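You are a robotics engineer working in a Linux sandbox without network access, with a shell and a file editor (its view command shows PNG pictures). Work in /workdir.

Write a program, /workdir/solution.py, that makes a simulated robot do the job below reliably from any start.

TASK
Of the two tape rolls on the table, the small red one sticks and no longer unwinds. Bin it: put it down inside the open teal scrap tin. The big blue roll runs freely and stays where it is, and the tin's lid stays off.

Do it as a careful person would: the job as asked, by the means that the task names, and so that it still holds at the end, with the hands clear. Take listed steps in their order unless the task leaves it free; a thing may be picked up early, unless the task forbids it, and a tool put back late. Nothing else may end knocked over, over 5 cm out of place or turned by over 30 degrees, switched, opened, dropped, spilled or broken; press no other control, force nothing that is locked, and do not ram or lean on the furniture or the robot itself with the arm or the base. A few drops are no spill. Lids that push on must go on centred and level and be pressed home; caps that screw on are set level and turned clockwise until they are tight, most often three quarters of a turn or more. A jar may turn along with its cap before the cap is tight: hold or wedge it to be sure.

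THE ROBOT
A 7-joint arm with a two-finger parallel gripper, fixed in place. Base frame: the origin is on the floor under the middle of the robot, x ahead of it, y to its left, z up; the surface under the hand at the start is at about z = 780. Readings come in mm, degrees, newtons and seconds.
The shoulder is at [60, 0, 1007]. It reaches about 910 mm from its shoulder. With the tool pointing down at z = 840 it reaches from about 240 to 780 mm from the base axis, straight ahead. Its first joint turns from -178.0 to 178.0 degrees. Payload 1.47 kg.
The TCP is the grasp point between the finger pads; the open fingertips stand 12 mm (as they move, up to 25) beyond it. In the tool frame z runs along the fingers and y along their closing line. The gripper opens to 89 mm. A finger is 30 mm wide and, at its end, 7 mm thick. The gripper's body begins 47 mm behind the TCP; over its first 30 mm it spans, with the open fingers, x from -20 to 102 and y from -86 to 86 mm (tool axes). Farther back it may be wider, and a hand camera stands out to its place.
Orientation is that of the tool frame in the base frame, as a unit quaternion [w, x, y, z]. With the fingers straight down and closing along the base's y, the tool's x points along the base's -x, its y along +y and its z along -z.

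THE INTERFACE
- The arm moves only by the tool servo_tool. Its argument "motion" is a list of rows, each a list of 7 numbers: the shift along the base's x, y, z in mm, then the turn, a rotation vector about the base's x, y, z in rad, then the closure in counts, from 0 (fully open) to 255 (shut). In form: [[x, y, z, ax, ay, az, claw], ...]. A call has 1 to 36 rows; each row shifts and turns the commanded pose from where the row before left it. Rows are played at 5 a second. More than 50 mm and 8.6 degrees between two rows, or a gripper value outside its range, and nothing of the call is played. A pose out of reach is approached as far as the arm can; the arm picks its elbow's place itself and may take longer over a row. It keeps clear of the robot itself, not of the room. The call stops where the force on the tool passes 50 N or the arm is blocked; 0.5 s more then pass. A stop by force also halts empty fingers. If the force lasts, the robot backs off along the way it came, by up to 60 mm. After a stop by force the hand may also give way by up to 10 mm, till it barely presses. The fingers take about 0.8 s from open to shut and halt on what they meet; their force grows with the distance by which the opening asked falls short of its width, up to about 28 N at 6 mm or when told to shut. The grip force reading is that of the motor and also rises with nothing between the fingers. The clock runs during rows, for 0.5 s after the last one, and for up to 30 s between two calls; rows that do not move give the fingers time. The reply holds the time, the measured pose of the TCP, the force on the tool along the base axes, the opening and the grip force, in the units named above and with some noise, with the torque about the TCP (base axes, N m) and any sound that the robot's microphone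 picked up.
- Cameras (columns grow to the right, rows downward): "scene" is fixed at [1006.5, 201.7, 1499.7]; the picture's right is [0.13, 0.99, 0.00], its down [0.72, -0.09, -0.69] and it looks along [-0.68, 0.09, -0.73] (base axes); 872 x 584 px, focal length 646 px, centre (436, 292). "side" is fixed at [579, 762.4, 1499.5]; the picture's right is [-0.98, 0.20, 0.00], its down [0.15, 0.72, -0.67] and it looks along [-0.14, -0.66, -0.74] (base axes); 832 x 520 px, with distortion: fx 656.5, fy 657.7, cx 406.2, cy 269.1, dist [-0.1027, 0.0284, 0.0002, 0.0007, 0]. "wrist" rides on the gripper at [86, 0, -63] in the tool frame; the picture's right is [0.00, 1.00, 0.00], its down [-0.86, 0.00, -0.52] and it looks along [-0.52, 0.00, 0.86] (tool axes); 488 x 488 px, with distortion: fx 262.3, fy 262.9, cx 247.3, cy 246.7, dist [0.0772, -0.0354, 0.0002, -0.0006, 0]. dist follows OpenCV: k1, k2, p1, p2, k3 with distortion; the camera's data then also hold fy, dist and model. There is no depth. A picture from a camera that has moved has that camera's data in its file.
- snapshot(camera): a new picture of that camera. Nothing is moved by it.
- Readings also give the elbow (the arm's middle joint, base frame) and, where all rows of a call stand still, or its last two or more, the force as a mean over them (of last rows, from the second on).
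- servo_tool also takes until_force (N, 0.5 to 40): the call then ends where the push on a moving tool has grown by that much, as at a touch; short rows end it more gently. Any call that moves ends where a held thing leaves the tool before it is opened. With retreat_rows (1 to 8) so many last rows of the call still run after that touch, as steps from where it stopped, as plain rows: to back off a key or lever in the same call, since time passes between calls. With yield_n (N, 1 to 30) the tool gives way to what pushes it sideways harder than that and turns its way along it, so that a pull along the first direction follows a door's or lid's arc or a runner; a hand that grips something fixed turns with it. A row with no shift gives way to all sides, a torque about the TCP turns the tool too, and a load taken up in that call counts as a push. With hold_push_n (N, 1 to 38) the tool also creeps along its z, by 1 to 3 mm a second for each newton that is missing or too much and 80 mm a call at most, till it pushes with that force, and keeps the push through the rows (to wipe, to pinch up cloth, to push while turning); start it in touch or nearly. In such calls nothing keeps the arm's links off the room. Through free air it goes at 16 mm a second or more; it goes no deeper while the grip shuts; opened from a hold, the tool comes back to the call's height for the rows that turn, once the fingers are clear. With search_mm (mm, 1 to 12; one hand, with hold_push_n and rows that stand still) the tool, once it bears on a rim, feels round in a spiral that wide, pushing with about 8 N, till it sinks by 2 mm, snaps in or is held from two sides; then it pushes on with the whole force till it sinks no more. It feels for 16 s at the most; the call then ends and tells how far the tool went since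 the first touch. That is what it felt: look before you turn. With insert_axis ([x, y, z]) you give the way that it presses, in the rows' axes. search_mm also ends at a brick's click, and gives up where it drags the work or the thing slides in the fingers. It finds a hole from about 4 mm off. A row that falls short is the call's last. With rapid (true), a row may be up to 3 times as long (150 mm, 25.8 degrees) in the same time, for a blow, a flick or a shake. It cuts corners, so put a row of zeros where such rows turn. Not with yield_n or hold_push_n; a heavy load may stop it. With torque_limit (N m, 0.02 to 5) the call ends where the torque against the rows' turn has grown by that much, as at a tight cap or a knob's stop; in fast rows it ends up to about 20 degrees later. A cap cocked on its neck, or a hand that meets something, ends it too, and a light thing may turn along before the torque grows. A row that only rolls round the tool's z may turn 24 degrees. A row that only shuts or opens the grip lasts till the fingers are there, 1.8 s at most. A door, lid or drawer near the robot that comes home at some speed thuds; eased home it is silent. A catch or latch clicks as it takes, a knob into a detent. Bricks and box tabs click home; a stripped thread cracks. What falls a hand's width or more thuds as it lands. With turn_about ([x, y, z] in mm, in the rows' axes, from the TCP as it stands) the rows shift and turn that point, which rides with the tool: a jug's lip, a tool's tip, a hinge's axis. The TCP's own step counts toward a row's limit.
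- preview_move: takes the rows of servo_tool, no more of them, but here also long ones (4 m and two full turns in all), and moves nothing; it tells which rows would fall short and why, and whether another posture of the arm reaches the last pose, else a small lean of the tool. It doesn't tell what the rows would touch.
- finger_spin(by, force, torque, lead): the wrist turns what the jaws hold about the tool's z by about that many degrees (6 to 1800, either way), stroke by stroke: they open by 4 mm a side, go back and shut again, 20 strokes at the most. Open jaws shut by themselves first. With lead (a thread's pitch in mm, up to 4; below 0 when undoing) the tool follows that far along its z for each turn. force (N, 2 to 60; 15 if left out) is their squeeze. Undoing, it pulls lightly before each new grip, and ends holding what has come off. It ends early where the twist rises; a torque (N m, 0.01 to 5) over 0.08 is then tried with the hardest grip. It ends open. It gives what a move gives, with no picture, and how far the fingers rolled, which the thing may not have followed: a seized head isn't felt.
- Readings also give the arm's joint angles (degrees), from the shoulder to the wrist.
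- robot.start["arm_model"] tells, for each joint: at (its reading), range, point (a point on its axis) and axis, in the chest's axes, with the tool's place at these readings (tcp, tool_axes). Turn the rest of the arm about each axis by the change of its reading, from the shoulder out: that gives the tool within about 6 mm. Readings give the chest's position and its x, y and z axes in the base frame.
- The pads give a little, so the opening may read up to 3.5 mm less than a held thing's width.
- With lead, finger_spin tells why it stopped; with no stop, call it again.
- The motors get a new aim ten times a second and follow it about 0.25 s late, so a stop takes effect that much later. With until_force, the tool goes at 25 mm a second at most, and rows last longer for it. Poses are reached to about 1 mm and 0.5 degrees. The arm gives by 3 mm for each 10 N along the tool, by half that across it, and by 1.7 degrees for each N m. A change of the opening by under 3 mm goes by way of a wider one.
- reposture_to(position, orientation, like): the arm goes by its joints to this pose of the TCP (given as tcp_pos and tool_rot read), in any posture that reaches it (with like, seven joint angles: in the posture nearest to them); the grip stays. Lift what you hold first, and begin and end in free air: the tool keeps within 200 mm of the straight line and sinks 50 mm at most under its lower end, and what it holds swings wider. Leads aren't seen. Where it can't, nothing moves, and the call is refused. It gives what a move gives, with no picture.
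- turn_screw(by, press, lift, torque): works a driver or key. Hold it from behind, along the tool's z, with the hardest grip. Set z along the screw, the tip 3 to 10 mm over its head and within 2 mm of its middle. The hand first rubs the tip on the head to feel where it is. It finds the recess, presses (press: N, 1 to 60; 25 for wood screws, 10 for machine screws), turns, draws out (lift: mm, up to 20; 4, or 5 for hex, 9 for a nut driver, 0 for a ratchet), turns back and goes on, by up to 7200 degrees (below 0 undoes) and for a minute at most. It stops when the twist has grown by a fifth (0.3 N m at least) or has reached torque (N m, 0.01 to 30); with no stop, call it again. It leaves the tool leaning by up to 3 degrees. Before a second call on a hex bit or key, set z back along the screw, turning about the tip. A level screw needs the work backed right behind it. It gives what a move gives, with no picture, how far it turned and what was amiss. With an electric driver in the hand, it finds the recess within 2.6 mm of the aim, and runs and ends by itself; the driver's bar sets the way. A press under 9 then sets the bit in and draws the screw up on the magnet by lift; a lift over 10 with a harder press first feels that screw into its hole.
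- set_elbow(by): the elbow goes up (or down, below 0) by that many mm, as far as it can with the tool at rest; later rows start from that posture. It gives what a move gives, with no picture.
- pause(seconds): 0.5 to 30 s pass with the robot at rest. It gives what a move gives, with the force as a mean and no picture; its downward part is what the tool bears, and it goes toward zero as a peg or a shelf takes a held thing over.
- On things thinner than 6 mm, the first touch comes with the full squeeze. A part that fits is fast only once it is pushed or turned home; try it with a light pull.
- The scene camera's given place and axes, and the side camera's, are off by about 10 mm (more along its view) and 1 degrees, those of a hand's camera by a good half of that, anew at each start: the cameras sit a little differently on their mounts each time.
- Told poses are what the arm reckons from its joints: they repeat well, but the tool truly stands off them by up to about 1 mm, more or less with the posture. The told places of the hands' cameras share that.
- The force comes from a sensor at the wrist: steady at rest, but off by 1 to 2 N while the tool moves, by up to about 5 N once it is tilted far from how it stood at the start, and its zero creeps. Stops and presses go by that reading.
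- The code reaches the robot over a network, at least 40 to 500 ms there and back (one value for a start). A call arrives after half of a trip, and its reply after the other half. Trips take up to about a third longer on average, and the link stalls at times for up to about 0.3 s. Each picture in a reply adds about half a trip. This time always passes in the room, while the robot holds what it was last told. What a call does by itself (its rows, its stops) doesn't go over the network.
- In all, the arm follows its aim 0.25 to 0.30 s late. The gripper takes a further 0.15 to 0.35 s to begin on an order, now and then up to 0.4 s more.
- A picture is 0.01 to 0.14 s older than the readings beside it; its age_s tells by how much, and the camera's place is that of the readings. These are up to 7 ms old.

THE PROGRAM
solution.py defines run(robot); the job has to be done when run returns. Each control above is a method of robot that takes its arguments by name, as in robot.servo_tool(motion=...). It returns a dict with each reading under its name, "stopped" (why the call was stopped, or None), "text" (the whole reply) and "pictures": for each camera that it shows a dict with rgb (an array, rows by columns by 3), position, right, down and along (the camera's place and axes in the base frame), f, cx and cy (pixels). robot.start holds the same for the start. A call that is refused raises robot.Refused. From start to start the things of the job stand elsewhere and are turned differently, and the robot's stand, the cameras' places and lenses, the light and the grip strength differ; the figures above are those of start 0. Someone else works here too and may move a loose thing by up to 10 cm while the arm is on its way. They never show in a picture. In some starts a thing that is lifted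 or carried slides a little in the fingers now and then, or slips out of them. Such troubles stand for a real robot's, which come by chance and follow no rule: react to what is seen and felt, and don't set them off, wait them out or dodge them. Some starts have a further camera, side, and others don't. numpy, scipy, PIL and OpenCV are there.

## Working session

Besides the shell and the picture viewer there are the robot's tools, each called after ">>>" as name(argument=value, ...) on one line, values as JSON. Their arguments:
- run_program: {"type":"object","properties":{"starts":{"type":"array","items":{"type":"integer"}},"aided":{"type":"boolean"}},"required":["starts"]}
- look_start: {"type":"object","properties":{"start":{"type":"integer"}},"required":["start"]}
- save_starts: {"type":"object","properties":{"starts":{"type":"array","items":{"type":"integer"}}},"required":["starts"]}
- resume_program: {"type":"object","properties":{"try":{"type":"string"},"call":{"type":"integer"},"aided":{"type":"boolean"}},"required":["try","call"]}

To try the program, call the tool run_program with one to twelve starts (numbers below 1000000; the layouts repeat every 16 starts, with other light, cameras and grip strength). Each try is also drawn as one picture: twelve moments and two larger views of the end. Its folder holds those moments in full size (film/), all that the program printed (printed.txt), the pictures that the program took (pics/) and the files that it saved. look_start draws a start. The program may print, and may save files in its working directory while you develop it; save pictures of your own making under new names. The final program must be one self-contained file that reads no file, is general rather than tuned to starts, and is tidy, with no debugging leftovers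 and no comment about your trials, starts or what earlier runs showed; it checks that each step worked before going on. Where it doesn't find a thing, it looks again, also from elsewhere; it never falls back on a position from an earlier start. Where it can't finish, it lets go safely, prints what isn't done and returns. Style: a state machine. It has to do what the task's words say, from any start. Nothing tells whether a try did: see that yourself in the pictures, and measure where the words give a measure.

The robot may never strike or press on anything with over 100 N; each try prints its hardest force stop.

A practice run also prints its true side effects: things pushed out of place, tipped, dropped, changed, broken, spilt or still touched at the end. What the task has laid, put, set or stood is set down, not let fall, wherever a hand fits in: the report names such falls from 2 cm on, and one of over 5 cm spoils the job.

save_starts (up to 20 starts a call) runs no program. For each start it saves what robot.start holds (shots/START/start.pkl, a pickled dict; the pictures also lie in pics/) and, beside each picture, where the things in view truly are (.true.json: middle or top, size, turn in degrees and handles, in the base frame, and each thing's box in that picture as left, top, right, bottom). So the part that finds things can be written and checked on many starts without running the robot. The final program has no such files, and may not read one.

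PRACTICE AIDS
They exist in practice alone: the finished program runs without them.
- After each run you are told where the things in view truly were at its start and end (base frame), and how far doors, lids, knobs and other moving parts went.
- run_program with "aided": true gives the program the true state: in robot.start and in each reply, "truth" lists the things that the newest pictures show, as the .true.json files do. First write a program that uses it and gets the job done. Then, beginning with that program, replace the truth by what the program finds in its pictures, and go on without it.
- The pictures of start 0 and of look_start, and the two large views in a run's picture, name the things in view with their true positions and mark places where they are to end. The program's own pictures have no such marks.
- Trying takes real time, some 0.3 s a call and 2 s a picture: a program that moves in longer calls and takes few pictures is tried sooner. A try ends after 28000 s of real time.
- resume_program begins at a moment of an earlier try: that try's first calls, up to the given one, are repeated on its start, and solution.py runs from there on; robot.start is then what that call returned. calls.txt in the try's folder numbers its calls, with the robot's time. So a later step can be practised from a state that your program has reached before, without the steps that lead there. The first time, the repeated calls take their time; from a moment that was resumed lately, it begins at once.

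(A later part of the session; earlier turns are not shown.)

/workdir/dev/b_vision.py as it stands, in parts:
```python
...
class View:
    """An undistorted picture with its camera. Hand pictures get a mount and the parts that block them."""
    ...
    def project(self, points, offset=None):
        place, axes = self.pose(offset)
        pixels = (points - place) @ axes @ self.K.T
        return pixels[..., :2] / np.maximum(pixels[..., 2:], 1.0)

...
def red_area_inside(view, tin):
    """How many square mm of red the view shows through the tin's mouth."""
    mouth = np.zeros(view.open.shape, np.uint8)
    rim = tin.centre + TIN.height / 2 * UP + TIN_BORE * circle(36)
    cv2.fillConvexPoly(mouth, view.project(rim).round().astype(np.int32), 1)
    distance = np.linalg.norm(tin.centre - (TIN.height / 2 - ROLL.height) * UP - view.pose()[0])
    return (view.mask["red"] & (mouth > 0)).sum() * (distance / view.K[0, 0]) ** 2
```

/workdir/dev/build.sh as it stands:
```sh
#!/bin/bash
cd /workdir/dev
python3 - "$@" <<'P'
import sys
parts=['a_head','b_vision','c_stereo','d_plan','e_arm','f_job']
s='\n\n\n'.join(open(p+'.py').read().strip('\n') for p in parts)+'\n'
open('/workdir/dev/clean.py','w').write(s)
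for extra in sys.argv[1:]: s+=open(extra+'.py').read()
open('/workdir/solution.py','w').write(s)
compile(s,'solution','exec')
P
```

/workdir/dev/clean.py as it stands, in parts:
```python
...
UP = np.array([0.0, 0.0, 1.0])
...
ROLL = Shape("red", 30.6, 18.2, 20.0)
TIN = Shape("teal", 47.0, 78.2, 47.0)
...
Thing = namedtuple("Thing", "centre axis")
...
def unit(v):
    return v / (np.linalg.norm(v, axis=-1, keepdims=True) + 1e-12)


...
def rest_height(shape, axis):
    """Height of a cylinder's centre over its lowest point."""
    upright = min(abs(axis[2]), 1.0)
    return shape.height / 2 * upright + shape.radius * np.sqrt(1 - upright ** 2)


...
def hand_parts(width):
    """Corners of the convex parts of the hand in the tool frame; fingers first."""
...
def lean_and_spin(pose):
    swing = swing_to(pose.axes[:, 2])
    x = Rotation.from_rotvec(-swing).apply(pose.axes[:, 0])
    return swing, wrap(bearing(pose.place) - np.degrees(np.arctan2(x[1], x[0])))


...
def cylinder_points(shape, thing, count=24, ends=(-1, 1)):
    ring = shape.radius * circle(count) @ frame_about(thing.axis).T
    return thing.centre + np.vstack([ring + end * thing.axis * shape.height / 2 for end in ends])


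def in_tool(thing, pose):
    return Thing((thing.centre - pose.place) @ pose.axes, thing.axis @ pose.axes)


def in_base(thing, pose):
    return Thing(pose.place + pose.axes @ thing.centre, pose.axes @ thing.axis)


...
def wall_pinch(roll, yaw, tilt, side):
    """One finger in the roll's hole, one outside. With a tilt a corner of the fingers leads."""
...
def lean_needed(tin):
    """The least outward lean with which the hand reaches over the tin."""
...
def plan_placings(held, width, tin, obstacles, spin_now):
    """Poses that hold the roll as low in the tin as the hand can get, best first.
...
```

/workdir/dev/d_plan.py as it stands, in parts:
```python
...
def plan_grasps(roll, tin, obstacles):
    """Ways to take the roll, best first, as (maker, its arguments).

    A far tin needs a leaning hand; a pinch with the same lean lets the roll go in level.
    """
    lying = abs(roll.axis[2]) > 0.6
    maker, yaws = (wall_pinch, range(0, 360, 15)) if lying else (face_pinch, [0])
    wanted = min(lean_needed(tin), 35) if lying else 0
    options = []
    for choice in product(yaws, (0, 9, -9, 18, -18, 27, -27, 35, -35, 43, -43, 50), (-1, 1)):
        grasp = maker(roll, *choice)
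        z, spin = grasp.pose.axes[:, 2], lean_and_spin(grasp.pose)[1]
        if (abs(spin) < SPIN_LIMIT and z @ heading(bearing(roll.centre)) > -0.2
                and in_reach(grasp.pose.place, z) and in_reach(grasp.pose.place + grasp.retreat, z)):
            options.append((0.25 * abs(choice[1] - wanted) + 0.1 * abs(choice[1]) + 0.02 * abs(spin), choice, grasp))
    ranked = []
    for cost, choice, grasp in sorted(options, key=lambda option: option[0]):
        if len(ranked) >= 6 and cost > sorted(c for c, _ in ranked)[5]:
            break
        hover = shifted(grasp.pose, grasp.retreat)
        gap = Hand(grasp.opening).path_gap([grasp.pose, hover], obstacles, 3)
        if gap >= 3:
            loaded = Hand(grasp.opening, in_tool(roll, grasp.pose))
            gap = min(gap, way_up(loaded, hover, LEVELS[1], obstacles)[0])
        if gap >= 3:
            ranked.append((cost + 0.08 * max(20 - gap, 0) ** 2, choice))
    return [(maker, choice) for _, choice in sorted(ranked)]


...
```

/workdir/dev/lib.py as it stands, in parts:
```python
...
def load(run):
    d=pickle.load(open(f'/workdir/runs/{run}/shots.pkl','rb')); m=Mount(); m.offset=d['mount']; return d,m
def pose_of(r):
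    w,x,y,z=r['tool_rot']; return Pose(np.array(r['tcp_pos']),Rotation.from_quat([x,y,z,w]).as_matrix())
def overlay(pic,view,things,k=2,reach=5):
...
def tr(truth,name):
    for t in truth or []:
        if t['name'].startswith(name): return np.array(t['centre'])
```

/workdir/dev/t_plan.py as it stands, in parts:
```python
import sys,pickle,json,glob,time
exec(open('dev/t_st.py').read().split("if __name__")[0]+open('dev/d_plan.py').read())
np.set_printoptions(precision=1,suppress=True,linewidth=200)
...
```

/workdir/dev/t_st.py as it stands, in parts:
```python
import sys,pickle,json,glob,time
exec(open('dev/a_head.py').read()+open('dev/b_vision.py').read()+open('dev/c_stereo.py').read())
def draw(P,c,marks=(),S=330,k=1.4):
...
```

View /workdir/runs/009_start2/film.png

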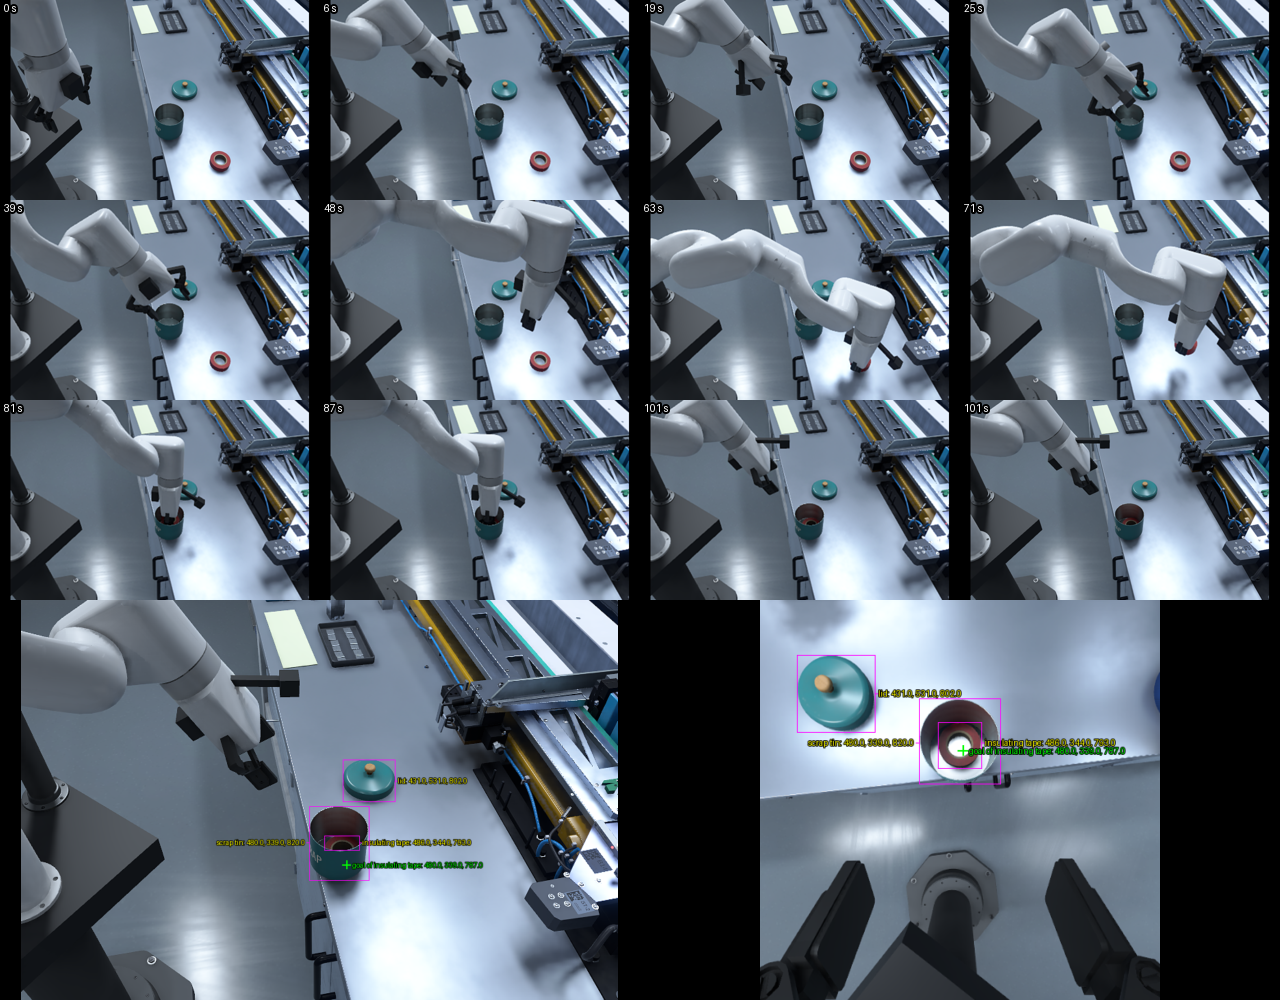

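```bash
cd /workdir; cat > dev/t_tab.py <<'E'
exec(open('/workdir/dev/lib.py').read())
for dist in (420,600,760,810,864):
    tin=Thing(np.array([60+dist,0,819.1]),UP); roll=Thing(np.array([660,-150,789.1]),UP)
    print('dist',dist,'need',lean_needed(tin))
    for tilt in (0,9,18,27,35,43,-18,-27,-35):
        g=wall_pinch(roll,0,tilt,1); held=in_tool(roll,g.pose)
        L=plan_placings(held,20.5 if abs(tilt)<20 else 18,tin,np.zeros((0,3)),0)
        if not L: print('  ',tilt,'none'); continue
        b=in_base(held,L[0][0]); sw,sp=lean_and_spin(L[0][0])
        print('  tilt',tilt,'lean %.0f out %.0f spin %.0f'%(np.degrees(np.linalg.norm(sw)),np.degrees(np.arcsin(L[0][0].axes[0,2])),sp),'centre +%.1f'%(b.centre[2]-793.1),'slope %.0f low %.1f'%(np.degrees(np.arccos(abs(b.axis[2]))),b.centre[2]-rest_height(ROLL,b.axis)-784))
E
python3 dev/t_tab.py
python3 - <<'E'
exec(open('/workdir/dev/lib.py').read())
ims=[]
for run in ('009_start2','009_start6'):
    d,m=load(run)
    for st in ('AIM','VERIFY'):
        n,_,pic,r,t=[s for s in d['shots'] if s[1]==st][0]
        v=View(pic,m,hand_parts(r['grip_width'])[:7]); c=v.project(tr(t,'scrap')*1.).astype(int)
        im=overlay(pic,v,[],k=4); h=100 if st=='AIM' else 70
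        mk=cv2.resize(v.mask['red'].astype(np.uint8),None,fx=4,fy=4,interpolation=0)
        cv2.drawContours(im,cv2.findContours(mk,cv2.RETR_LIST,cv2.CHAIN_APPROX_NONE)[0],-1,(0,255,0),1)
        ims.append(cv2.resize(im[(c[1]-h)*4:(c[1]+h)*4,(c[0]-h)*4:(c[0]+h)*4],(450,450)))
cv2.imwrite('/tmp/a.png',np.vstack([np.hstack(ims[:2]),np.hstack(ims[2:])]))
E
```

```text
dist 420 need 0
  tilt 0 lean 10 out -0 spin -16 centre +20.8 slope 10 low 15.7
  tilt 9 lean 10 out -5 spin -1 centre +19.1 slope 16 low 10.8
  tilt 18 lean 10 out -5 spin -1 centre +14.4 slope 25 low 2.5
  tilt 27 lean 10 out 9 spin -16 centre +14.0 slope 21 low 3.6
  tilt 35 lean 10 out 5 spin -1 centre +14.8 slope 31 low 0.3
  tilt 43 lean 19 out 17 spin -1 centre +19.2 slope 27 low 6.2
  tilt -18 lean 10 out 5 spin -1 centre +14.4 slope 25 low 2.5
  tilt -27 lean 10 out -9 spin 14 centre +14.0 slope 21 low 3.6
  tilt -35 lean 10 out -5 spin -1 centre +14.8 slope 31 low 0.3
dist 600 need 0
  tilt 0 lean 10 out -0 spin -16 centre +20.8 slope 10 low 15.7
  tilt 9 lean 10 out -5 spin -1 centre +19.1 slope 16 low 10.8
  tilt 18 lean 10 out -5 spin -1 centre +14.4 slope 25 low 2.5
  tilt 27 lean 10 out 9 spin -16 centre +14.0 slope 21 low 3.6
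  tilt 35 lean 10 out 5 spin -1 centre +14.8 slope 31 low 0.3
  tilt 43 lean 19 out 17 spin -1 centre +19.2 slope 27 low 6.2
  tilt -18 lean 10 out 5 spin -1 centre +14.4 slope 25 low 2.5
  tilt -27 lean 10 out -9 spin 14 centre +14.0 slope 21 low 3.6
  tilt -35 lean 10 out -5 spin -1 centre +14.8 slope 31 low 0.3
dist 760 need 14
  tilt 0 lean 15 out 15 spin -46 centre +23.4 slope 15 low 15.8
  tilt 9 lean 15 out 15 spin -46 centre +21.1 slope 9 low 16.3
  tilt 18 lean 15 out 14 spin -16 centre +17.3 slope 10 low 12.3
  tilt 27 lean 15 out 15 spin -31 centre +15.5 slope 16 low 7.5
  tilt 35 lean 15 out 15 spin -31 centre +17.9 slope 25 low 5.9
  tilt 43 lean 19 out 17 spin -1 centre +19.2 slope 27 low 6.2
  tilt -18 lean 15 out 15 spin -31 centre +18.8 slope 31 low 4.3
  tilt -27 lean 15 out 15 spin -134 centre +18.4 slope 19 low 8.7
  tilt -35 lean 19 out 18 spin -135 centre +20.0 slope 20 low 10.1
dist 810 need 26
  tilt 0 lean 27 out 27 spin -16 centre +32.6 slope 27 low 19.7
  tilt 9 lean 27 out 27 spin -16 centre +30.5 slope 19 low 21.0
  tilt 18 lean 27 out 27 spin -16 centre +24.6 slope 13 low 18.1
  tilt 27 lean 27 out 26 spin -1 centre +22.7 slope 8 low 18.4
  tilt 35 lean 27 out 27 spin -16 centre +23.7 slope 15 low 16.3
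  tilt 43 lean 27 out 27 spin -16 centre +24.6 slope 21 low 14.3
  tilt -18 lean 27 out 27 spin -31 centre +26.7 slope 43 low 8.2
  tilt -27 lean 27 out 27 spin -134 centre +27.2 slope 20 low 17.3
  tilt -35 lean 31 out 29 spin -134 centre +27.1 slope 15 low 19.4
dist 864 need 44
  tilt 0 lean 43 out 43 spin -90 centre +46.3 slope 43 low 27.9
  tilt 9 lean 43 out 43 spin -90 centre +44.6 slope 44 low 25.9
  tilt 18 lean 43 out 43 spin -90 centre +41.5 slope 46 low 22.2
  tilt 27 lean 43 out 42 spin -16 centre +35.4 slope 21 low 25.1
  tilt 35 lean 43 out 43 spin -16 centre +33.8 slope 12 low 27.5
  tilt 43 lean 43 out 42 spin -16 centre +34.5 slope 16 low 26.2
  tilt -18 lean 43 out 43 spin -90 centre +41.5 slope 46 low 22.2
  tilt -27 lean 43 out 42 spin -106 centre +41.5 slope 47 low 22.1
  tilt -35 lean 43 out 43 spin -134 centre +41.4 slope 29 low 27.8
```

View /tmp/a.png

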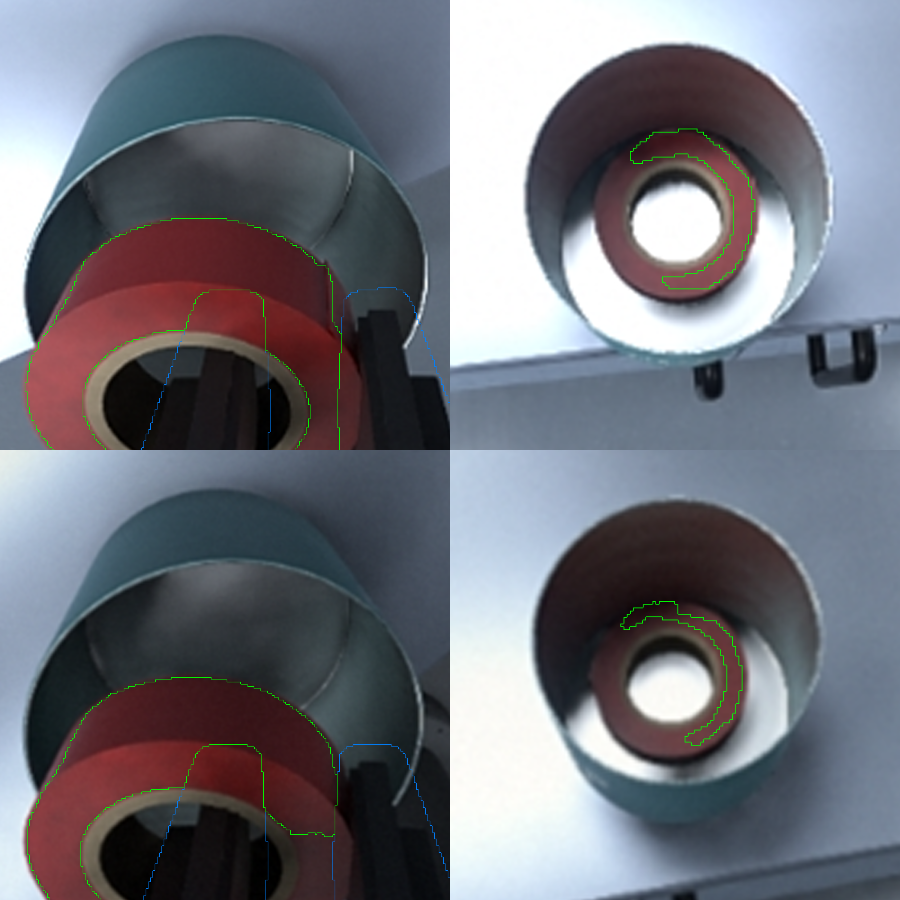

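```bash
cd /workdir/dev; python3 - <<'E'
s=open('d_plan.py').read()
s=s.replace('''    A far tin needs a leaning hand; a pinch with the same lean lets the roll go in level.
''','''    A tilted pinch lets the roll hang lower in the tin; for a far tin the tilt should be the hand's own lean.
''')
s=s.replace('''    wanted = min(lean_needed(tin), 35) if lying else 0
''','''    wanted, lean = (25, lean_needed(tin)) if lying else (0, 0)
''')
s=s.replace('''            options.append((0.25 * abs(choice[1] - wanted) + 0.1 * abs(choice[1]) + 0.02 * abs(spin), choice, grasp))
''','''            cost = 0.3 * abs(abs(choice[1]) - wanted) + 0.15 * lean * (choice[1] < 0) + 0.02 * abs(spin)
            options.append((cost, choice, grasp))
''')
open('d_plan.py','w').write(s)
s=open('b_vision.py').read()
s=s.replace('''    """How many square mm of red the view shows through the tin's mouth."""''','''    """How many square mm of red the view shows through the tin's mouth; the shade in there dulls it."""''')
s=s.replace('''    return (view.mask["red"] & (mouth > 0)).sum() *''','''    red = (view.tone["red"] > 0.27 * view.grey + 4) & view.open & (mouth > 0)
    return red.sum() *''')
open('b_vision.py','w').write(s)
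E
./build.sh z_debug; cd ..; python3 - <<'E'
exec(open('/workdir/dev/lib.py').read())
for run in ('009_start2','009_start6'):
    d,m=load(run)
    print([ (st[:3],round(red_area_inside(View(pic,m,hand_parts(r['grip_width'])[:7]),Thing(tr(t,'scrap')*1.,UP)))) for n,st,pic,r,t in d['shots'] if st in('SURVEY','VERIFY') and tr(t,'scrap') is not None])
E
```

```text
[('SUR', 0), ('SUR', 0), ('SUR', 0), ('SUR', 0), ('SUR', 0), ('SUR', 0), ('SUR', 0), ('SUR', 0), ('SUR', 0), ('SUR', 0), ('VER', 3996)]
[('SUR', 0), ('SUR', 0), ('SUR', 0), ('SUR', 0), ('SUR', 0), ('SUR', 0), ('SUR', 0), ('SUR', 0), ('SUR', 0), ('SUR', 0), ('VER', 4868)]
```

>>> run_program(starts=[0,1,3,7,8,13], aided=true)

```text
start 0: the program ran to its end; ended at 151 s after 74 calls; force stops 0; side effects: none; picture: runs/010_start0/film.png
truly, at the start (base frame, mm): insulating tape middle [664.0, 233.0, 789.0], turned -130.0 degrees; scrap tin middle [511.0, 398.0, 820.0], turned 98.0 degrees; lid middle [396.0, 566.0, 802.0], turned -45.0 degrees
truly, at the end (base frame, mm): insulating tape middle [510.0, 390.0, 793.0], turned -116.0 degrees; scrap tin middle [511.0, 399.0, 820.0], turned 98.0 degrees; lid middle [396.0, 566.0, 802.0], turned -45.0 degrees
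truly, parts that move: pusher back button slides from 0 (shut) to 5 (open) mm: -0 at the start, -0 to -0 on the way, -0 at the end; stack press button slides from 0 (shut) to 5 (open) mm: -0 at the start, -0 to -0 on the way, -0 at the end; cell call button slides from 0 (shut) to 5 (open) mm: -0 at the start, -0 to -0 on the way, -0 at the end; clamp switch turns from -45 (shut) to 45 (open) degrees: -45 at the start, -45 to -45 on the way, -45 at the end; middle cupboard right door turns from 0 (shut) to 110 (open) degrees: 0 at the start, 0 to 0 on the way, 0 at the end
Done: the red roll lies in the tin.
find surv find surv appr pinc reco find surv appr pinc lift carr aim lowe rele veri (30, 27, -1) lean 10 spin -14 roll [ 4.  -6.9 13.4] slope 26 low -0.7

start 1: the program ran to its end; ended at 128 s after 68 calls; force stops 0; side effects: none; picture: runs/010_start1/film.png
truly, at the start (base frame, mm): insulating tape middle [722.0, 339.0, 789.0], turned -160.0 degrees; scrap tin middle [695.0, 503.0, 820.0], turned -52.0 degrees
truly, at the end (base frame, mm): insulating tape middle [693.0, 493.0, 793.0], turned -111.0 degrees; scrap tin middle [695.0, 503.0, 820.0], turned -52.0 degrees; lid middle [396.0, 566.0, 802.0], turned -45.0 degrees; pusher back button middle [912.0, 304.0, 832.0], slid to -0.0 (shut 0.0, open 5.0); stack press button middle [951.0, 266.0, 832.0], slid to -0.0 (shut 0.0, open 5.0)
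truly, parts that move: pusher back button slides from 0 (shut) to 5 (open) mm: -0 at the start, -0 to -0 on the way, -0 at the end; stack press button slides from 0 (shut) to 5 (open) mm: -0 at the start, -0 to -0 on the way, -0 at the end; cell call button slides from 0 (shut) to 5 (open) mm: -0 at the start, -0 to -0 on the way, -0 at the end; clamp switch turns from -45 (shut) to 45 (open) degrees: -45 at the start, -45 to -45 on the way, -45 at the end; middle cupboard right door turns from 0 (shut) to 110 (open) degrees: 0 at the start, 0 to 0 on the way, 0 at the end; stack pusher slides from 90 (shut) to -500 (open) mm: 0 at the start, 0 to 0 on the way, 0 at the end; hold-down clamp slides from 0 (shut) to 10 (open) mm: -0 at the start, -0 to -0 on the way, -0 at the end
Done: the red roll lies in the tin.
find surv find surv appr pinc lift carr aim find surv carr aim lowe rele veri (15, 27, 1) lean 27 spin -16 roll [-8.   0.  17.5] slope 16 low 11.2

start 3: the program ran to its end; ended at 106 s after 54 calls; force stops 0; side effects: none; picture: runs/010_start3/film.png
truly, at the start (base frame, mm): insulating tape middle [626.0, 317.0, 791.0], turned -65.0 degrees; scrap tin middle [393.0, 226.0, 820.0], turned 48.0 degrees; lid middle [184.0, 566.0, 802.0], turned -45.0 degrees
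truly, at the end (base frame, mm): insulating tape middle [386.0, 219.0, 793.0], turned -94.0 degrees; scrap tin middle [393.0, 226.0, 820.0], turned 48.0 degrees; masking tape middle [629.0, 106.0, 792.0], turned -45.0 degrees; pusher back button middle [700.0, 304.0, 832.0], slid to -0.0 (shut 0.0, open 5.0); stack press button middle [739.0, 265.0, 832.0], slid to -0.0 (shut 0.0, open 5.0)
truly, parts that move: pusher back button slides from 0 (shut) to 5 (open) mm: -0 at the start, -0 to -0 on the way, -0 at the end; stack press button slides from 0 (shut) to 5 (open) mm: -0 at the start, -0 to -0 on the way, -0 at the end; cell call button slides from 0 (shut) to 5 (open) mm: -0 at the start, -0 to -0 on the way, -0 at the end; clamp switch turns from -45 (shut) to 45 (open) degrees: -45 at the start, -45 to -45 on the way, -45 at the end; middle cupboard right door turns from 0 (shut) to 110 (open) degrees: 0 at the start, 0 to 0 on the way, 0 at the end
Done: the red roll lies in the tin.
find surv find surv appr pinc lift carr aim carr aim lowe rele veri (45, 27, -1) lean 15 spin 16 roll [ 0.  -8.  15.8] slope 23 low 4.7

start 7: the program ran to its end; ended at 276 s after 131 calls; force stops 0; side effects: none; picture: runs/010_start7/film.png
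truly, at the start (base frame, mm): insulating tape middle [727.0, 368.0, 789.0], turned 119.0 degrees; scrap tin middle [615.0, 184.0, 820.0], turned -5.0 degrees
truly, at the end (base frame, mm): insulating tape middle [609.0, 177.0, 793.0], turned 147.0 degrees; scrap tin middle [615.0, 184.0, 820.0], turned -5.0 degrees; lid middle [396.0, 495.0, 802.0], turned -45.0 degrees; masking tape middle [842.0, 35.0, 792.0], turned -45.0 degrees
truly, parts that move: pusher back button slides from 0 (shut) to 5 (open) mm: -0 at the start, -0 to -0 on the way, -0 at the end; stack press button slides from 0 (shut) to 5 (open) mm: -0 at the start, -0 to -0 on the way, -0 at the end; stack pusher slides from 90 (shut) to -500 (open) mm: 0 at the start, 0 to 0 on the way, 0 at the end; cell call button slides from 0 (shut) to 5 (open) mm: -0 at the start, -0 to -0 on the way, -0 at the end; clamp switch turns from -45 (shut) to 45 (open) degrees: -45 at the start, -45 to -45 on the way, -45 at the end; hold-down clamp slides from 0 (shut) to 10 (open) mm: -0 at the start, -0 to -0 on the way, -0 at the end; middle cupboard right door turns from 0 (shut) to 110 (open) degrees: 0 at the start, 0 to 0 on the way, 0 at the end
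Done: the red roll lies in the tin.
find surv find surv appr pinc reco find surv appr pinc lift carr reco veri find surv appr pinc lift carr reco veri find surv appr pinc lift carr aim lowe rele veri (30, 27, 1) lean 19 spin -31 roll [-8.   0.  16.2] slope 27 low 2.8

start 8: the program ran to its end; ended at 96 s after 50 calls; force stops 0; side effects: none; picture: runs/010_start8/film.png
truly, at the start (base frame, mm): insulating tape middle [294.0, 692.0, 789.0], turned -5.0 degrees; scrap tin middle [342.0, 817.0, 820.0], turned 56.0 degrees
truly, at the end (base frame, mm): insulating tape middle [332.0, 822.0, 793.0], turned -26.0 degrees; scrap tin middle [342.0, 817.0, 820.0], turned 56.0 degrees; masking tape middle [492.0, 720.0, 792.0], turned 0.0 degrees; pusher back button middle [480.0, 910.0, 832.0], slid to -0.0 (shut 0.0, open 5.0); stack press button middle [535.0, 910.0, 832.0], slid to -0.0 (shut 0.0, open 5.0); cell call button middle [590.0, 910.0, 832.0], slid to -0.0 (shut 0.0, open 5.0); lid middle [-70.0, 730.0, 802.0], turned 0.0 degrees
truly, parts that move: pusher back button slides from 0 (shut) to 5 (open) mm: -0 at the start, -0 to -0 on the way, -0 at the end; stack press button slides from 0 (shut) to 5 (open) mm: -0 at the start, -0 to -0 on the way, -0 at the end; cell call button slides from 0 (shut) to 5 (open) mm: -0 at the start, -0 to -0 on the way, -0 at the end; middle cupboard right door turns from 0 (shut) to 110 (open) degrees: 0 at the start, 0 to 0 on the way, 0 at the end; clamp switch turns from -45 (shut) to 45 (open) degrees: -45 at the start, -45 to -45 on the way, -45 at the end
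Done: the red roll lies in the tin.
find surv find surv appr pinc lift carr aim lowe rele veri (75, 27, -1) lean 43 spin 16 roll [ 4.   0.  38.6] slope 19 low 29.6

start 13: the program ran to its end; ended at 121 s after 54 calls; force stops 0; side effects: none; picture: runs/010_start13/film.png
truly, at the start (base frame, mm): insulating tape middle [489.0, -496.0, 789.0], turned 67.0 degrees; scrap tin middle [603.0, -281.0, 820.0], turned 90.0 degrees
truly, at the end (base frame, mm): insulating tape middle [605.0, -274.0, 793.0], turned -37.0 degrees; scrap tin middle [603.0, -281.0, 820.0], turned 90.0 degrees; lid middle [707.0, -42.0, 802.0], turned -135.0 degrees; masking tape middle [296.0, -439.0, 792.0], turned -135.0 degrees; pusher back button middle [446.0, -559.0, 832.0], slid to -0.0 (shut 0.0, open 5.0); stack press button middle [407.0, -597.0, 832.0], slid to -0.0 (shut 0.0, open 5.0)
truly, parts that move: pusher back button slides from 0 (shut) to 5 (open) mm: -0 at the start, -0 to -0 on the way, -0 at the end; stack press button slides from 0 (shut) to 5 (open) mm: -0 at the start, -0 to -0 on the way, -0 at the end; cell call button slides from 0 (shut) to 5 (open) mm: -0 at the start, -0 to -0 on the way, -0 at the end; clamp switch turns from -45 (shut) to 45 (open) degrees: -45 at the start, -45 to -45 on the way, -45 at the end; main switch turns from -90 (shut) to 0 (open) degrees: 0 at the start, 0 to 0 on the way, 0 at the end; stack pusher slides from 90 (shut) to -500 (open) mm: 0 at the start, 0 to 0 on the way, 0 at the end
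Done: the red roll lies in the tin.
find surv find surv appr pinc lift carr aim carr aim lowe rele veri (165, -27, 1) lean 23 spin -105 roll [-6.9  4.  17.7] slope 19 low 7.6
```

```bash
cd /workdir; show(){ sed -n "$2" runs/$1/log.txt | grep -v cpu | sed 's/ j \[[^]]*\]//' | cut -c1-210; }; echo == 0; show 010_start0 '/^APPROACH/,$p' | grep -v -e 'snap s' | awk 'NR<=16 || NR>=42'; echo == 1;  show 010_start1 '/^LIFT/,$p' | head -32
```

```text
== 0
APPROACH
  #25 preview every row is in reach
  #26 servo 5 - t 40.7 [494.6, 164.3, 1025.5] F [0.9, 2.2, -2.4] w 32.5 0.0  
  #27 servo 19 - t 45.3 [664.2, 213.5, 1017.8] F [0.7, 1.7, -2.0] w 32.5 0.1  
  #28 servo 19 G t 53.2 [663.4, 213.0, 837.1] F [0.8, 1.5, -1.6] w 32.5 0.1  
   choice wall_pinch (15, 27, 1)
PINCH
  #29 snap wrist [('insul', [664.0, 233.0, 789.0], 0), ('scrap', [511.0, 398.0, 820.0], 0)]
   fit red [664.8 233.6 788.6] d [-0.5 -0.3  0.7] ax [  1  -1 100] sh [99 91 83 96 97 89] [-5.8 -2.6 -9.5  0.   0.1  0.4]
  #30 servo 1 G t 54.5 [664.6, 213.1, 838.8] F [0.4, 1.4, -1.5] w 32.5 0.0  
  #31 servo 10 G t 57.6 [665.1, 211.1, 815.8] F [0.7, 1.8, -1.5] w 32.5 0.1 stopped in row 10: the force on the tool changed by as much as was asked; the commanded pose now lies on the row's line, as far along 
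  #32 servo 5 G t 59.3 [664.5, 211.8, 838.0] F [0.7, 1.5, -2.0] w 32.5 0.1  
RECOVER
  #33 servo 19 G t 67.2 [664.4, 212.3, 1019.4] F [0.9, 1.9, -1.7] w 32.5 0.1  
  #34 servo 5 - t 69.7 [664.4, 212.4, 1019.2] F [0.8, 1.8, -1.7] w 88.7 0.1  
FIND
  #55 servo 1 G t 108.0 [650.3, 249.0, 839.1] F [0.6, 1.6, -1.3] w 31.9 0.0  
  #56 servo 10 G t 110.7 [649.2, 248.2, 815.2] F [0.7, 1.6, -1.3] w 31.9 0.0  
  #57 servo 6 - t 113.2 [649.6, 249.1, 817.4] F [0.6, 2.5, 2.1] w 18.0 28.0  
   held [-8.1 20.8 28.1] [ 46.   0. -89.]
LIFT
  #58 servo 5 G t 114.9 [648.6, 248.5, 838.7] F [0.8, 1.3, -1.7] w 17.1 28.2  
  #59 snap wrist [('insul', [663.0, 231.0, 811.0], 4), ('scrap', [511.0, 398.0, 820.0], 0)]
   fit red [663.7 232.  810.2] d [ 0.2 -1.   0.2] ax [  9   1 100] sh [89] 
   held [-8.3 21.7 27.7] [ 52.   4. -85.]
CARRY
  #60 preview every row is in reach
  #61 servo 8 G t 120.5 [648.5, 248.0, 914.9] F [0.8, 1.5, -1.7] w 17.1 27.9  
  #62 servo 10 - t 123.2 [503.7, 405.7, 926.4] F [0.1, -0.2, 0.1] w 17.1 27.8  
  #63 servo 1 G t 124.2 [503.4, 407.4, 921.9] F [0.3, -0.1, 0.0] w 17.1 27.9  
   placing lean 10 spin -14 roll [ 4.  -6.9 13.4] slope 26 low -0.7
AIM
  #64 snap wrist [('insul', [515.0, 393.0, 892.0], 24), ('scrap', [511.0, 398.0, 820.0], 0)]
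   fit red [515.7 394.3 891.5] d [-0.3  0.9  0.5] ax [36 25 90] sh [86] 
   fit teal [510.9 398.9 817.9] d [-1.  -0.8  0. ] ax [  0   0 100] sh [89] 
  #65 servo 1 G t 125.5 [503.0, 404.9, 920.4] F [0.4, -0.2, 0.2] w 17.1 27.6  
   held [-7.7 20.9 27.4] [ 51.   6. -86.]
LOWER
  #66 servo 29 G t 132.0 [502.6, 405.9, 836.4] F [0.5, -0.3, 0.2] w 17.1 27.5  
RELEASE
  #67 servo 5 - t 134.1 [502.6, 405.9, 836.5] F [0.5, -0.2, 0.6] w 24.1 0.0  
  #68 servo 3 G t 135.4 [502.9, 405.9, 841.3] F [0.5, -0.4, 0.2] w 24.1 0.1  
  #69 servo 5 - t 137.5 [503.0, 406.0, 841.4] F [0.5, -0.2, 0.3] w 31.9 0.1  
  #70 servo 16 G t 141.4 [502.9, 405.5, 921.2] F [0.0, -0.2, 0.4] w 31.9 0.1  
VERIFY
  #71 servo 10 G t 146.0 [502.5, 405.1, 1019.5] F [0.4, -0.2, 0.3] w 31.9 0.0  
  #72 servo 5 - t 148.5 [502.4, 405.2, 1019.7] F [0.3, -0.2, 0.6] w 88.7 0.1  
  #73 servo 8 - t 150.8 [402.7, 303.6, 1025.5] F [0.9, 2.0, -1.7] w 88.7 0.0  
  #74 snap wrist [('insul', [510.0, 390.0, 793.0], 0), ('scrap', [511.0, 399.0, 820.0], 0)]
   fit teal [511.5 399.4 817.9] d [0.6 0.6 0. ] ax [  0   0 100] sh [95] 
   red area 3731
== 1
LIFT
  #33 servo 5 G t 59.0 [720.1, 318.1, 839.6] F [-1.7, -0.4, -0.5] w 16.0 28.2  
  #34 snap wrist [('insul', [717.0, 339.0, 811.0], 6), ('scrap', [695.0, 503.0, 820.0], 0)]
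   fit red [714.5 340.1 806.7] d [-6.8  1.  -5.6] ax [16  5 99] sh [86] 
   held [-14.6 -22.6  29.6] [ 59.  -1. -81.]
CARRY
  #35 preview every row is in reach
  #36 servo 14 G t 66.3 [720.6, 318.3, 976.3] F [-1.2, -0.6, -0.3] w 16.0 27.7  
  #37 servo 8 - t 68.5 [686.6, 484.3, 983.1] F [-1.6, -0.8, -0.1] w 16.0 28.2  
  #38 servo 6 G t 71.5 [699.5, 493.8, 925.9] F [-1.3, -0.5, -0.1] w 16.0 28.0  
   placing lean 27 spin -16 roll [-8.   0.  16.8] slope 16 low 10.6
AIM
  #39 snap wrist [('insul', [688.0, 504.0, 894.0], 15), ('scrap', [695.0, 503.0, 820.0], 0)]
   fit red [686.4 503.5 889.9] d [-0.2  0.2  0.7] ax [-3 27 96] sh [85] 
   fit teal [694.  503.2 821.3] d [-0.1 -0.2 -0. ] ax [  0   0 100] sh [49] 
   held [-14.3 -22.7  29. ] [ 59.  -1. -81.]
FIND
  #40 snap scene [('insul', [688.0, 504.0, 894.0], 15), ('scrap', [695.0, 503.0, 820.0], 0)]
  #41 snap wrist [('insul', [688.0, 504.0, 894.0], 15), ('scrap', [695.0, 503.0, 820.0], 0)]
  #42 snap side [('insul', [688.0, 504.0, 894.0], 15), ('scrap', [695.0, 503.0, 820.0], 0)]
   guess [704.5 487.3 819.1]
SURVEY
  #43 servo 13 G t 77.7 [674.9, 474.3, 1043.4] F [-1.5, -0.5, 0.1] w 16.0 27.7  
  #44 servo 16 - t 81.5 [588.8, 401.2, 1025.5] F [-1.7, -0.2, 0.2] w 16.0 27.8  
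  #45 snap wrist [('insul', [601.0, 387.0, 994.0], 55), ('scrap', [695.0, 503.0, 820.0], 0)]
  #46 servo 9 - t 84.1 [589.8, 400.4, 1025.2] F [-1.9, -0.5, 0.2] w 16.0 28.1  
  #47 snap wrist [('insul', [584.0, 399.0, 990.0], 32), ('scrap', [695.0, 503.0, 820.0], 0)]
  #48 servo 9 - t 86.7 [589.5, 400.0, 1024.6] F [-2.0, -0.1, -0.2] w 16.0 28.1  
  #49 snap wrist [('insul', [582.0, 420.0, 997.0], 3), ('scrap', [695.0, 503.0, 820.0], 0)]
  #50 servo 9 - t 89.2 [589.6, 399.9, 1025.1] F [-1.8, -0.9, 0.2] w 16.0 28.2  
  #51 snap wrist [('insul', [597.0, 431.0, 1010.0], 28), ('scrap', [695.0, 503.0, 820.0], 0)]
  #52 servo 9 - t 91.8 [589.6, 401.2, 1024.5] F [-1.8, -0.7, 0.2] w 16.0 27.7  
```

```bash
cd /workdir; show(){ sed -n "$2" runs/$1/log.txt | grep -v cpu | sed 's/ j \[[^]]*\]//' | cut -c1-230; }; echo == 7; show 010_start7 '/^APPROACH/,$p' | awk '/^[A-Z]/{st=$1} st!="SURVEY" && st!="FIND" || /fit/' | head -110
```

```text
== 7
APPROACH
  #24 preview every row is in reach
  #25 servo 5 - t 42.0 [580.1, 288.2, 1025.2] F [-0.2, 0.0, 0.1] w 32.3 0.0  
  #26 servo 8 - t 44.4 [620.6, 405.5, 1018.5] F [-0.2, 0.1, -0.1] w 32.3 0.1  
  #27 servo 21 G t 53.5 [711.1, 352.8, 838.0] F [-0.5, 0.1, -0.2] w 32.3 0.1  
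   choice wall_pinch (150, -27, -1)
PINCH
  #28 snap wrist [('insul', [681.0, 417.0, 789.0], 0), ('scrap', [615.0, 184.0, 820.0], 0)]
   fit red [726.7 368.  788.3] d [ 0.1  0.1 -0.2] ax [ -2   0 100] sh [100  95  87  96  99   3] [ 2.1  0.7  0.6 -0.2  0.4  0.3]
RECOVER
  #29 servo 21 G t 63.1 [620.1, 405.6, 1018.5] F [-0.2, 0.0, -0.4] w 32.3 0.1  
  #30 servo 5 - t 65.7 [620.2, 405.6, 1018.5] F [-0.3, -0.1, -0.3] w 88.8 0.0  
   fit red [680.8 416.4 789.1] d [-0.1  0.6  0. ] ax [ -2   0 100] sh [99 96 85 94 98] [ 2.3  0.6  0.4 -0.3  0.4  0.2]
APPROACH
  #44 preview every row is in reach
  #45 servo 5 - t 86.2 [543.3, 323.0, 1025.5] F [-0.3, -0.4, -0.3] w 32.0 0.1  
  #46 servo 18 - t 90.5 [665.3, 430.3, 1018.3] F [-0.2, 0.1, -0.1] w 32.0 0.0  
  #47 servo 18 G t 98.5 [665.6, 430.2, 838.4] F [0.0, -0.1, -0.3] w 32.0 0.0  
   choice wall_pinch (30, 27, -1)
PINCH
  #48 snap wrist [('insul', [681.0, 417.0, 789.0], 0), ('scrap', [615.0, 184.0, 820.0], 0)]
   fit red [680.8 416.4 789.1] d [ 0.  0. -0.] ax [ -1   1 100] sh [99 96 84 94 98 92] [ 2.8  1.3  1.4 -0.1  0.2  0.3]
  #49 servo 1 G t 99.8 [665.1, 430.6, 838.2] F [-0.2, 0.4, 0.0] w 32.0 0.0  
  #50 servo 10 G t 102.6 [664.8, 431.1, 815.9] F [-0.4, 0.1, -0.1] w 32.0 0.0  
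  #51 servo 6 - t 104.9 [664.9, 431.7, 817.9] F [0.0, 0.6, 2.4] w 16.0 25.7  
   held [-8.  20.7 28.7] [ 46.   0. -89.]
LIFT
  #52 servo 5 G t 106.7 [664.6, 432.0, 839.8] F [-0.2, 0.4, -0.4] w 16.0 26.0  
  #53 snap wrist [('insul', [679.0, 415.0, 812.0], 2), ('scrap', [615.0, 184.0, 820.0], 0)]
   fit red [678. 414. 811.] d [-2.3 -2.7  0.1] ax [10  3 99] sh [91] 
   held [-10.9  21.9  27.2] [ 54.   4. -84.]
CARRY
  #54 preview every row is in reach
  #55 servo 11 G t 113.4 [664.7, 432.0, 940.6] F [0.5, 0.0, -0.1] w 0.0 19.7  ['heard: thud']
  #56 servo 11 - t 114.3 [664.7, 431.9, 940.1] F [-0.4, 0.0, 0.1] w 0.0 19.6 stopped in row 1: the held thing left the tool; the commanded pose is now the measured one 
   placing lean 15 spin 1 roll [ 0.  -8.  13.5] slope 23 low 1.8
RECOVER
  #57 servo 8 G t 118.2 [664.3, 432.4, 1019.1] F [0.0, -0.3, -0.7] w 0.0 20.3  
  #58 servo 5 - t 121.0 [664.6, 431.9, 1018.8] F [-0.4, 0.5, 0.2] w 88.8 0.1  
VERIFY
  #59 servo 5 - t 122.7 [664.6, 431.9, 1018.9] F [-0.3, 0.1, 0.0] w 88.8 0.1  
  #60 servo 15 - t 126.4 [485.0, 141.2, 1024.2] F [-0.5, 0.0, -0.1] w 88.8 0.1  
  #61 snap wrist [('insul', [672.0, 407.0, 789.0], 0), ('scrap', [615.0, 184.0, 820.0], 0)]
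   fit teal [614.1 184.3 819.2] d [-0.4  0.4 -0. ] ax [  0   0 100] sh [94] 
   red area 0
   fit red [672.1 406.7 789. ] d [ 1.4  0.1 -0.1] ax [ -1   0 100] sh [98 94 84 95 98] [ 2.7  1.3  1.4 -0.1  0.3  0.2]
APPROACH
  #75 preview every row is in reach
  #76 servo 5 - t 149.1 [523.9, 317.8, 1025.4] F [-0.1, 0.3, 0.2] w 32.0 0.0  
  #77 servo 19 - t 153.7 [677.1, 386.4, 1017.8] F [0.1, 0.3, 0.1] w 32.0 0.0  
  #78 servo 18 G t 161.6 [676.6, 386.0, 839.5] F [0.5, -0.1, 0.1] w 32.0 0.1  
   choice wall_pinch (30, 27, 1)
PINCH
  #79 snap wrist [('insul', [672.0, 407.0, 789.0], 0), ('scrap', [615.0, 184.0, 820.0], 0)]
   fit red [671.8 406.3 789.4] d [-0.3 -0.4  0.5] ax [  0   0 100] sh [98 95 84 97 98 84] [ 2.9  0.9  1.4 -0.2  0.2  0.5]
  #80 servo 10 G t 164.8 [676.0, 386.4, 815.6] F [-0.5, 0.0, -0.2] w 32.0 0.0  
  #81 servo 6 - t 167.1 [677.0, 386.3, 816.8] F [0.9, -0.4, 2.6] w 17.3 25.9  
   held [ -7.6 -19.9  26.9] [ 46.   0. -89.]
LIFT
  #82 servo 5 G t 168.9 [676.7, 385.8, 839.3] F [0.2, 0.3, -0.5] w 16.8 26.2  
  #83 snap wrist [('insul', [670.0, 408.0, 812.0], 1), ('scrap', [615.0, 184.0, 820.0], 0)]
   fit red [668.3 408.  809.2] d [-3.1  2.2 -2.7] ax [  7   4 100] sh [94] 
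   held [-10.2 -23.3  28.6] [ 53.  -0. -85.]
CARRY
  #84 preview every row is in reach
  #85 servo 11 G t 175.9 [676.0, 385.8, 941.7] F [0.0, 0.2, -0.7] w 16.8 26.0  
  #86 servo 10 - t 177.8 [648.9, 276.6, 950.7] F [0.3, -0.4, 1.1] w 0.0 19.9 stopped in row 7: the held thing left the tool; the commanded pose is now the measured one ['heard: thud']
   placing lean 15 spin -16 roll [-6.9  4.  14. ] slope 25 low 1.5
RECOVER
  #87 servo 7 G t 181.3 [647.9, 279.6, 1016.9] F [0.4, -0.1, -0.3] w 0.0 20.0  
  #88 servo 5 - t 184.0 [647.4, 278.8, 1017.4] F [-0.2, 0.4, 0.2] w 88.8 0.1  
VERIFY
  #89 servo 5 - t 185.8 [647.4, 278.8, 1017.4] F [-0.1, 0.2, 0.1] w 88.8 0.1  
  #90 servo 10 - t 188.6 [485.3, 140.7, 1023.8] F [0.4, 0.3, -0.5] w 88.8 0.0  
  #91 snap wrist [('insul', [608.0, 384.0, 789.0], 0), ('scrap', [615.0, 184.0, 820.0], 0)]
   fit teal [614.2 183.9 819.2] d [ 0.1 -0.4 -0. ] ax [  0   0 100] sh [95] 
   red area 0
   fit red [608.1 383.5 788.4] d [ 0.6  0.9 -0.7] ax [ -1   0 100] sh [99 96 84 94 98] [ 2.9  1.   1.3 -0.2  0.2  0.5]
APPROACH
  #106 preview every row is in reach
  #107 servo 5 - t 214.8 [462.3, 290.6, 1024.7] F [-0.1, 0.3, 0.0] w 32.3 0.1  
  #108 servo 1 G t 215.8 [462.3, 290.7, 1025.7] F [0.0, -0.2, 0.6] w 32.3 0.1  
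  #109 servo 18 - t 220.1 [611.8, 363.3, 1018.6] F [0.2, 0.5, 0.1] w 32.3 0.1  
  #110 servo 19 G t 228.1 [612.1, 363.6, 838.1] F [0.0, 0.0, 0.1] w 32.3 0.0  
   choice wall_pinch (30, 27, 1)
PINCH
  #111 snap wrist [('insul', [608.0, 384.0, 789.0], 0), ('scrap', [615.0, 184.0, 820.0], 0)]
   fit red [607.8 383.4 788.9] d [-0.4 -0.1  0.5] ax [  0   0 100] sh [99 94 83 94 97 86] [ 2.9  0.9  1.6 -0.2  0.2  0.5]
  #112 servo 1 G t 229.4 [612.3, 363.6, 838.5] F [-0.1, 0.6, -0.4] w 32.3 0.0  
  #113 servo 10 G t 232.2 [612.0, 361.7, 815.3] F [-0.1, -0.2, -0.6] w 32.3 0.0  
  #114 servo 6 - t 234.7 [612.3, 361.8, 816.8] F [0.5, 0.1, 2.4] w 17.9 26.1  
   held [ -6.7 -20.7  28.1] [ 46.  -1. -89.]
LIFT
  #115 servo 5 G t 236.5 [612.0, 361.5, 839.5] F [-0.4, 0.2, 0.0] w 15.2 25.9  
  #116 snap wrist [('insul', [601.0, 382.0, 810.0], 9), ('scrap', [615.0, 184.0, 820.0], 0)]
   fit red [600.4 381.8 809.8] d [-6.9 -1.1 -1.7] ax [15 14 98] sh [95] 
   held [-13.3 -23.2  26.7] [ 61.  -5. -79.]
CARRY
  #117 preview every row is in reach
  #118 servo 11 G t 243.6 [612.3, 362.4, 945.1] F [0.1, 0.1, -0.2] w 15.2 26.1  
  #119 servo 9 - t 246.2 [622.9, 176.3, 955.3] F [0.0, 0.4, -1.2] w 15.2 25.5  
  #120 servo 3 G t 248.1 [622.5, 176.8, 925.1] F [-0.5, 0.3, -0.5] w 15.2 25.9  
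   placing lean 19 spin -31 roll [-8.   0.  16.2] slope 27 low 2.8
AIM
  #121 snap wrist [('insul', [606.0, 184.0, 892.0], 25), ('scrap', [615.0, 184.0, 820.0], 0)]
   fit red [606.3 184.4 892.5] d [0.  0.5 0.8] ax [ 7 44 90] sh [99] 
   fit teal [614.7 183.8 819.2] d [ 0.6 -0.   0. ] ax [  0   0 100] sh [98] 
  #122 servo 1 G t 249.6 [622.3, 176.7, 925.5] F [-0.2, 0.0, -0.6] w 15.2 25.9  
   held [-12.7 -23.4  25.9] [ 60.  -6. -80.]
LOWER
```

```bash
cd /workdir; grep -h -B1 -A0 'fit red' runs/010_start{1,3,8,13}/log.txt | grep -v '^--' | cut -c1-170 | sed 's/snap wrist//; s/, (.scrap.*//' | grep -v '^ *#[0-9]* set_e' ; python3 - <<'E'
exec(open('/workdir/dev/lib.py').read())
ims=[]
d,m=load('010_start1')
held=Thing(np.array([-14.6,-22.6,29.6]),unit(np.array([59,-1,-81.])))
for st in ('LIFT','AIM'):
    n,_,pic,r,t=[s for s in d['shots'] if s[1]==st][0]
    parts=hand_parts(r['grip_width'])[:7]
    if st=='AIM':
        v=View(pic,m,parts+[cylinder_points(ROLL,held)]); im=overlay(pic,v,[(TIN,Thing(np.array([694,503.2,821.3]),UP))],k=3,reach=3)
    else:
        v=View(pic,m,parts); im=overlay(pic,v,[(ROLL,in_base(held,pose_of(r)))],k=3,reach=3)
    ims.append(im[450:1300,300:1150])
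cv2.imwrite('/tmp/a.png',np.hstack(ims))
E
```

```text
  #24  [('insul', [722.0, 339.0, 789.0], 0)
   fit red [721.9 339.4 789. ] d [ 0.5  0.  -0.1] ax [  1   1 100] sh [ 98  97  85  93 100] [-0.7 -3.3  9.9  0.7  0.1  0.1]
  #29  [('insul', [722.0, 339.0, 789.0], 0)
   fit red [721.7 339.3 789.4] d [-0.3 -0.1  0.3] ax [  0   0 100] sh [ 99  97  85  93 100  88] [-0.2 -4.7  8.6  0.4 -0.   0.2]
  #34  [('insul', [717.0, 339.0, 811.0], 6)
   fit red [714.5 340.1 806.7] d [-6.8  1.  -5.6] ax [16  5 99] sh [86] 
  #39  [('insul', [688.0, 504.0, 894.0], 15)
   fit red [686.4 503.5 889.9] d [-0.2  0.2  0.7] ax [-3 27 96] sh [85] 
  #58  [('insul', [688.0, 504.0, 893.0], 15)
   fit red [686.7 504.  887.9] d [ 0.4 -0.1 -0.9] ax [-4 27 96] sh [82] 
  #24  [('insul', [626.0, 317.0, 791.0], 4)
   fit red [626.9 317.8 790.1] d [-2.8 -0.3  1. ] ax [ -7   2 100] sh [99 93 88 90 94] [-0.8 -3.3  3.2 -0.  -0.1 -0. ]
  #30  [('insul', [626.0, 317.0, 791.0], 4)
   fit red [626.3 317.5 791. ] d [-0.6 -0.4  0.9] ax [ -6   4 100] sh [99 92 87 89 94 85] [-0.8 -4.2  3.4 -0.2 -0.1 -0.1]
  #35  [('insul', [624.0, 315.0, 813.0], 5)
   fit red [624.5 314.8 812.4] d [-0.2 -1.9 -0.2] ax [ 3 17 99] sh [86] 
  #40  [('insul', [392.0, 218.0, 893.0], 21)
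   fit red [393.2 218.3 892.2] d [0.3 0.3 0.5] ax [40 -3 92] sh [84] 
  #45  [('insul', [393.0, 218.0, 891.0], 21)
   fit red [393.6 218.  891. ] d [-0.3 -0.6 -0.2] ax [40 -3 92] sh [85] 
  #24  [('insul', [294.0, 692.0, 789.0], 0)
   fit red [293.9 693.5 789.3] d [0.4 1.1 0.2] ax [ -1  -1 100] sh [99 94 87 97 98] [-3.9 -5.   2.9  0.6 -0.3  0. ]
  #30  [('insul', [294.0, 692.0, 789.0], 0)
   fit red [293.9 693.2 789.6] d [-0.  -0.3  0.3] ax [ -1   1 100] sh [99 94 85 97 98 95] [-3.5 -5.4  4.   0.6 -0.4  0.1]
  #35  [('insul', [296.0, 691.0, 811.0], 4)
   fit red [295.5 692.3 812.1] d [ 0.7 -0.7 -0.3] ax [  1   7 100] sh [89] 
  #40  [('insul', [345.0, 816.0, 889.0], 19)
   fit red [345.8 817.3 891. ] d [ 0.6 -0.2  1.1] ax [ 16 -28  95] sh [88] 
  #24  [('insul', [489.0, -496.0, 789.0], 0)
   fit red [ 489.2 -497.1  788.5] d [ 0.1  0.1 -0.6] ax [  0   0 100] sh [99 97 85 92 98] [2.4 3.4 1.  0.1 0.2 0. ]
  #29  [('insul', [489.0, -496.0, 789.0], 0)
   fit red [ 489.1 -497.   788.7] d [-0.1  0.1  0.2] ax [  0   0 100] sh [99 96 85 92 98 94] [2.5 3.4 1.8 0.2 0.2 0. ]
  #34  [('insul', [485.0, -498.0, 811.0], 7)
   fit red [ 484.2 -497.8  809.9] d [-3.5 -1.4  0.2] ax [12  1 99] sh [99] 
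  #39  [('insul', [595.0, -276.0, 887.0], 22)
   fit red [ 594.9 -275.4  887. ] d [-0.8  2.5 -0.7] ax [-10 -37  92] sh [97] 
  #44  [('insul', [595.0, -279.0, 888.0], 19)
   fit red [ 595.1 -278.5  887.8] d [ 0.1 -0.5 -0.5] ax [-20 -26  94] sh [98] 
```

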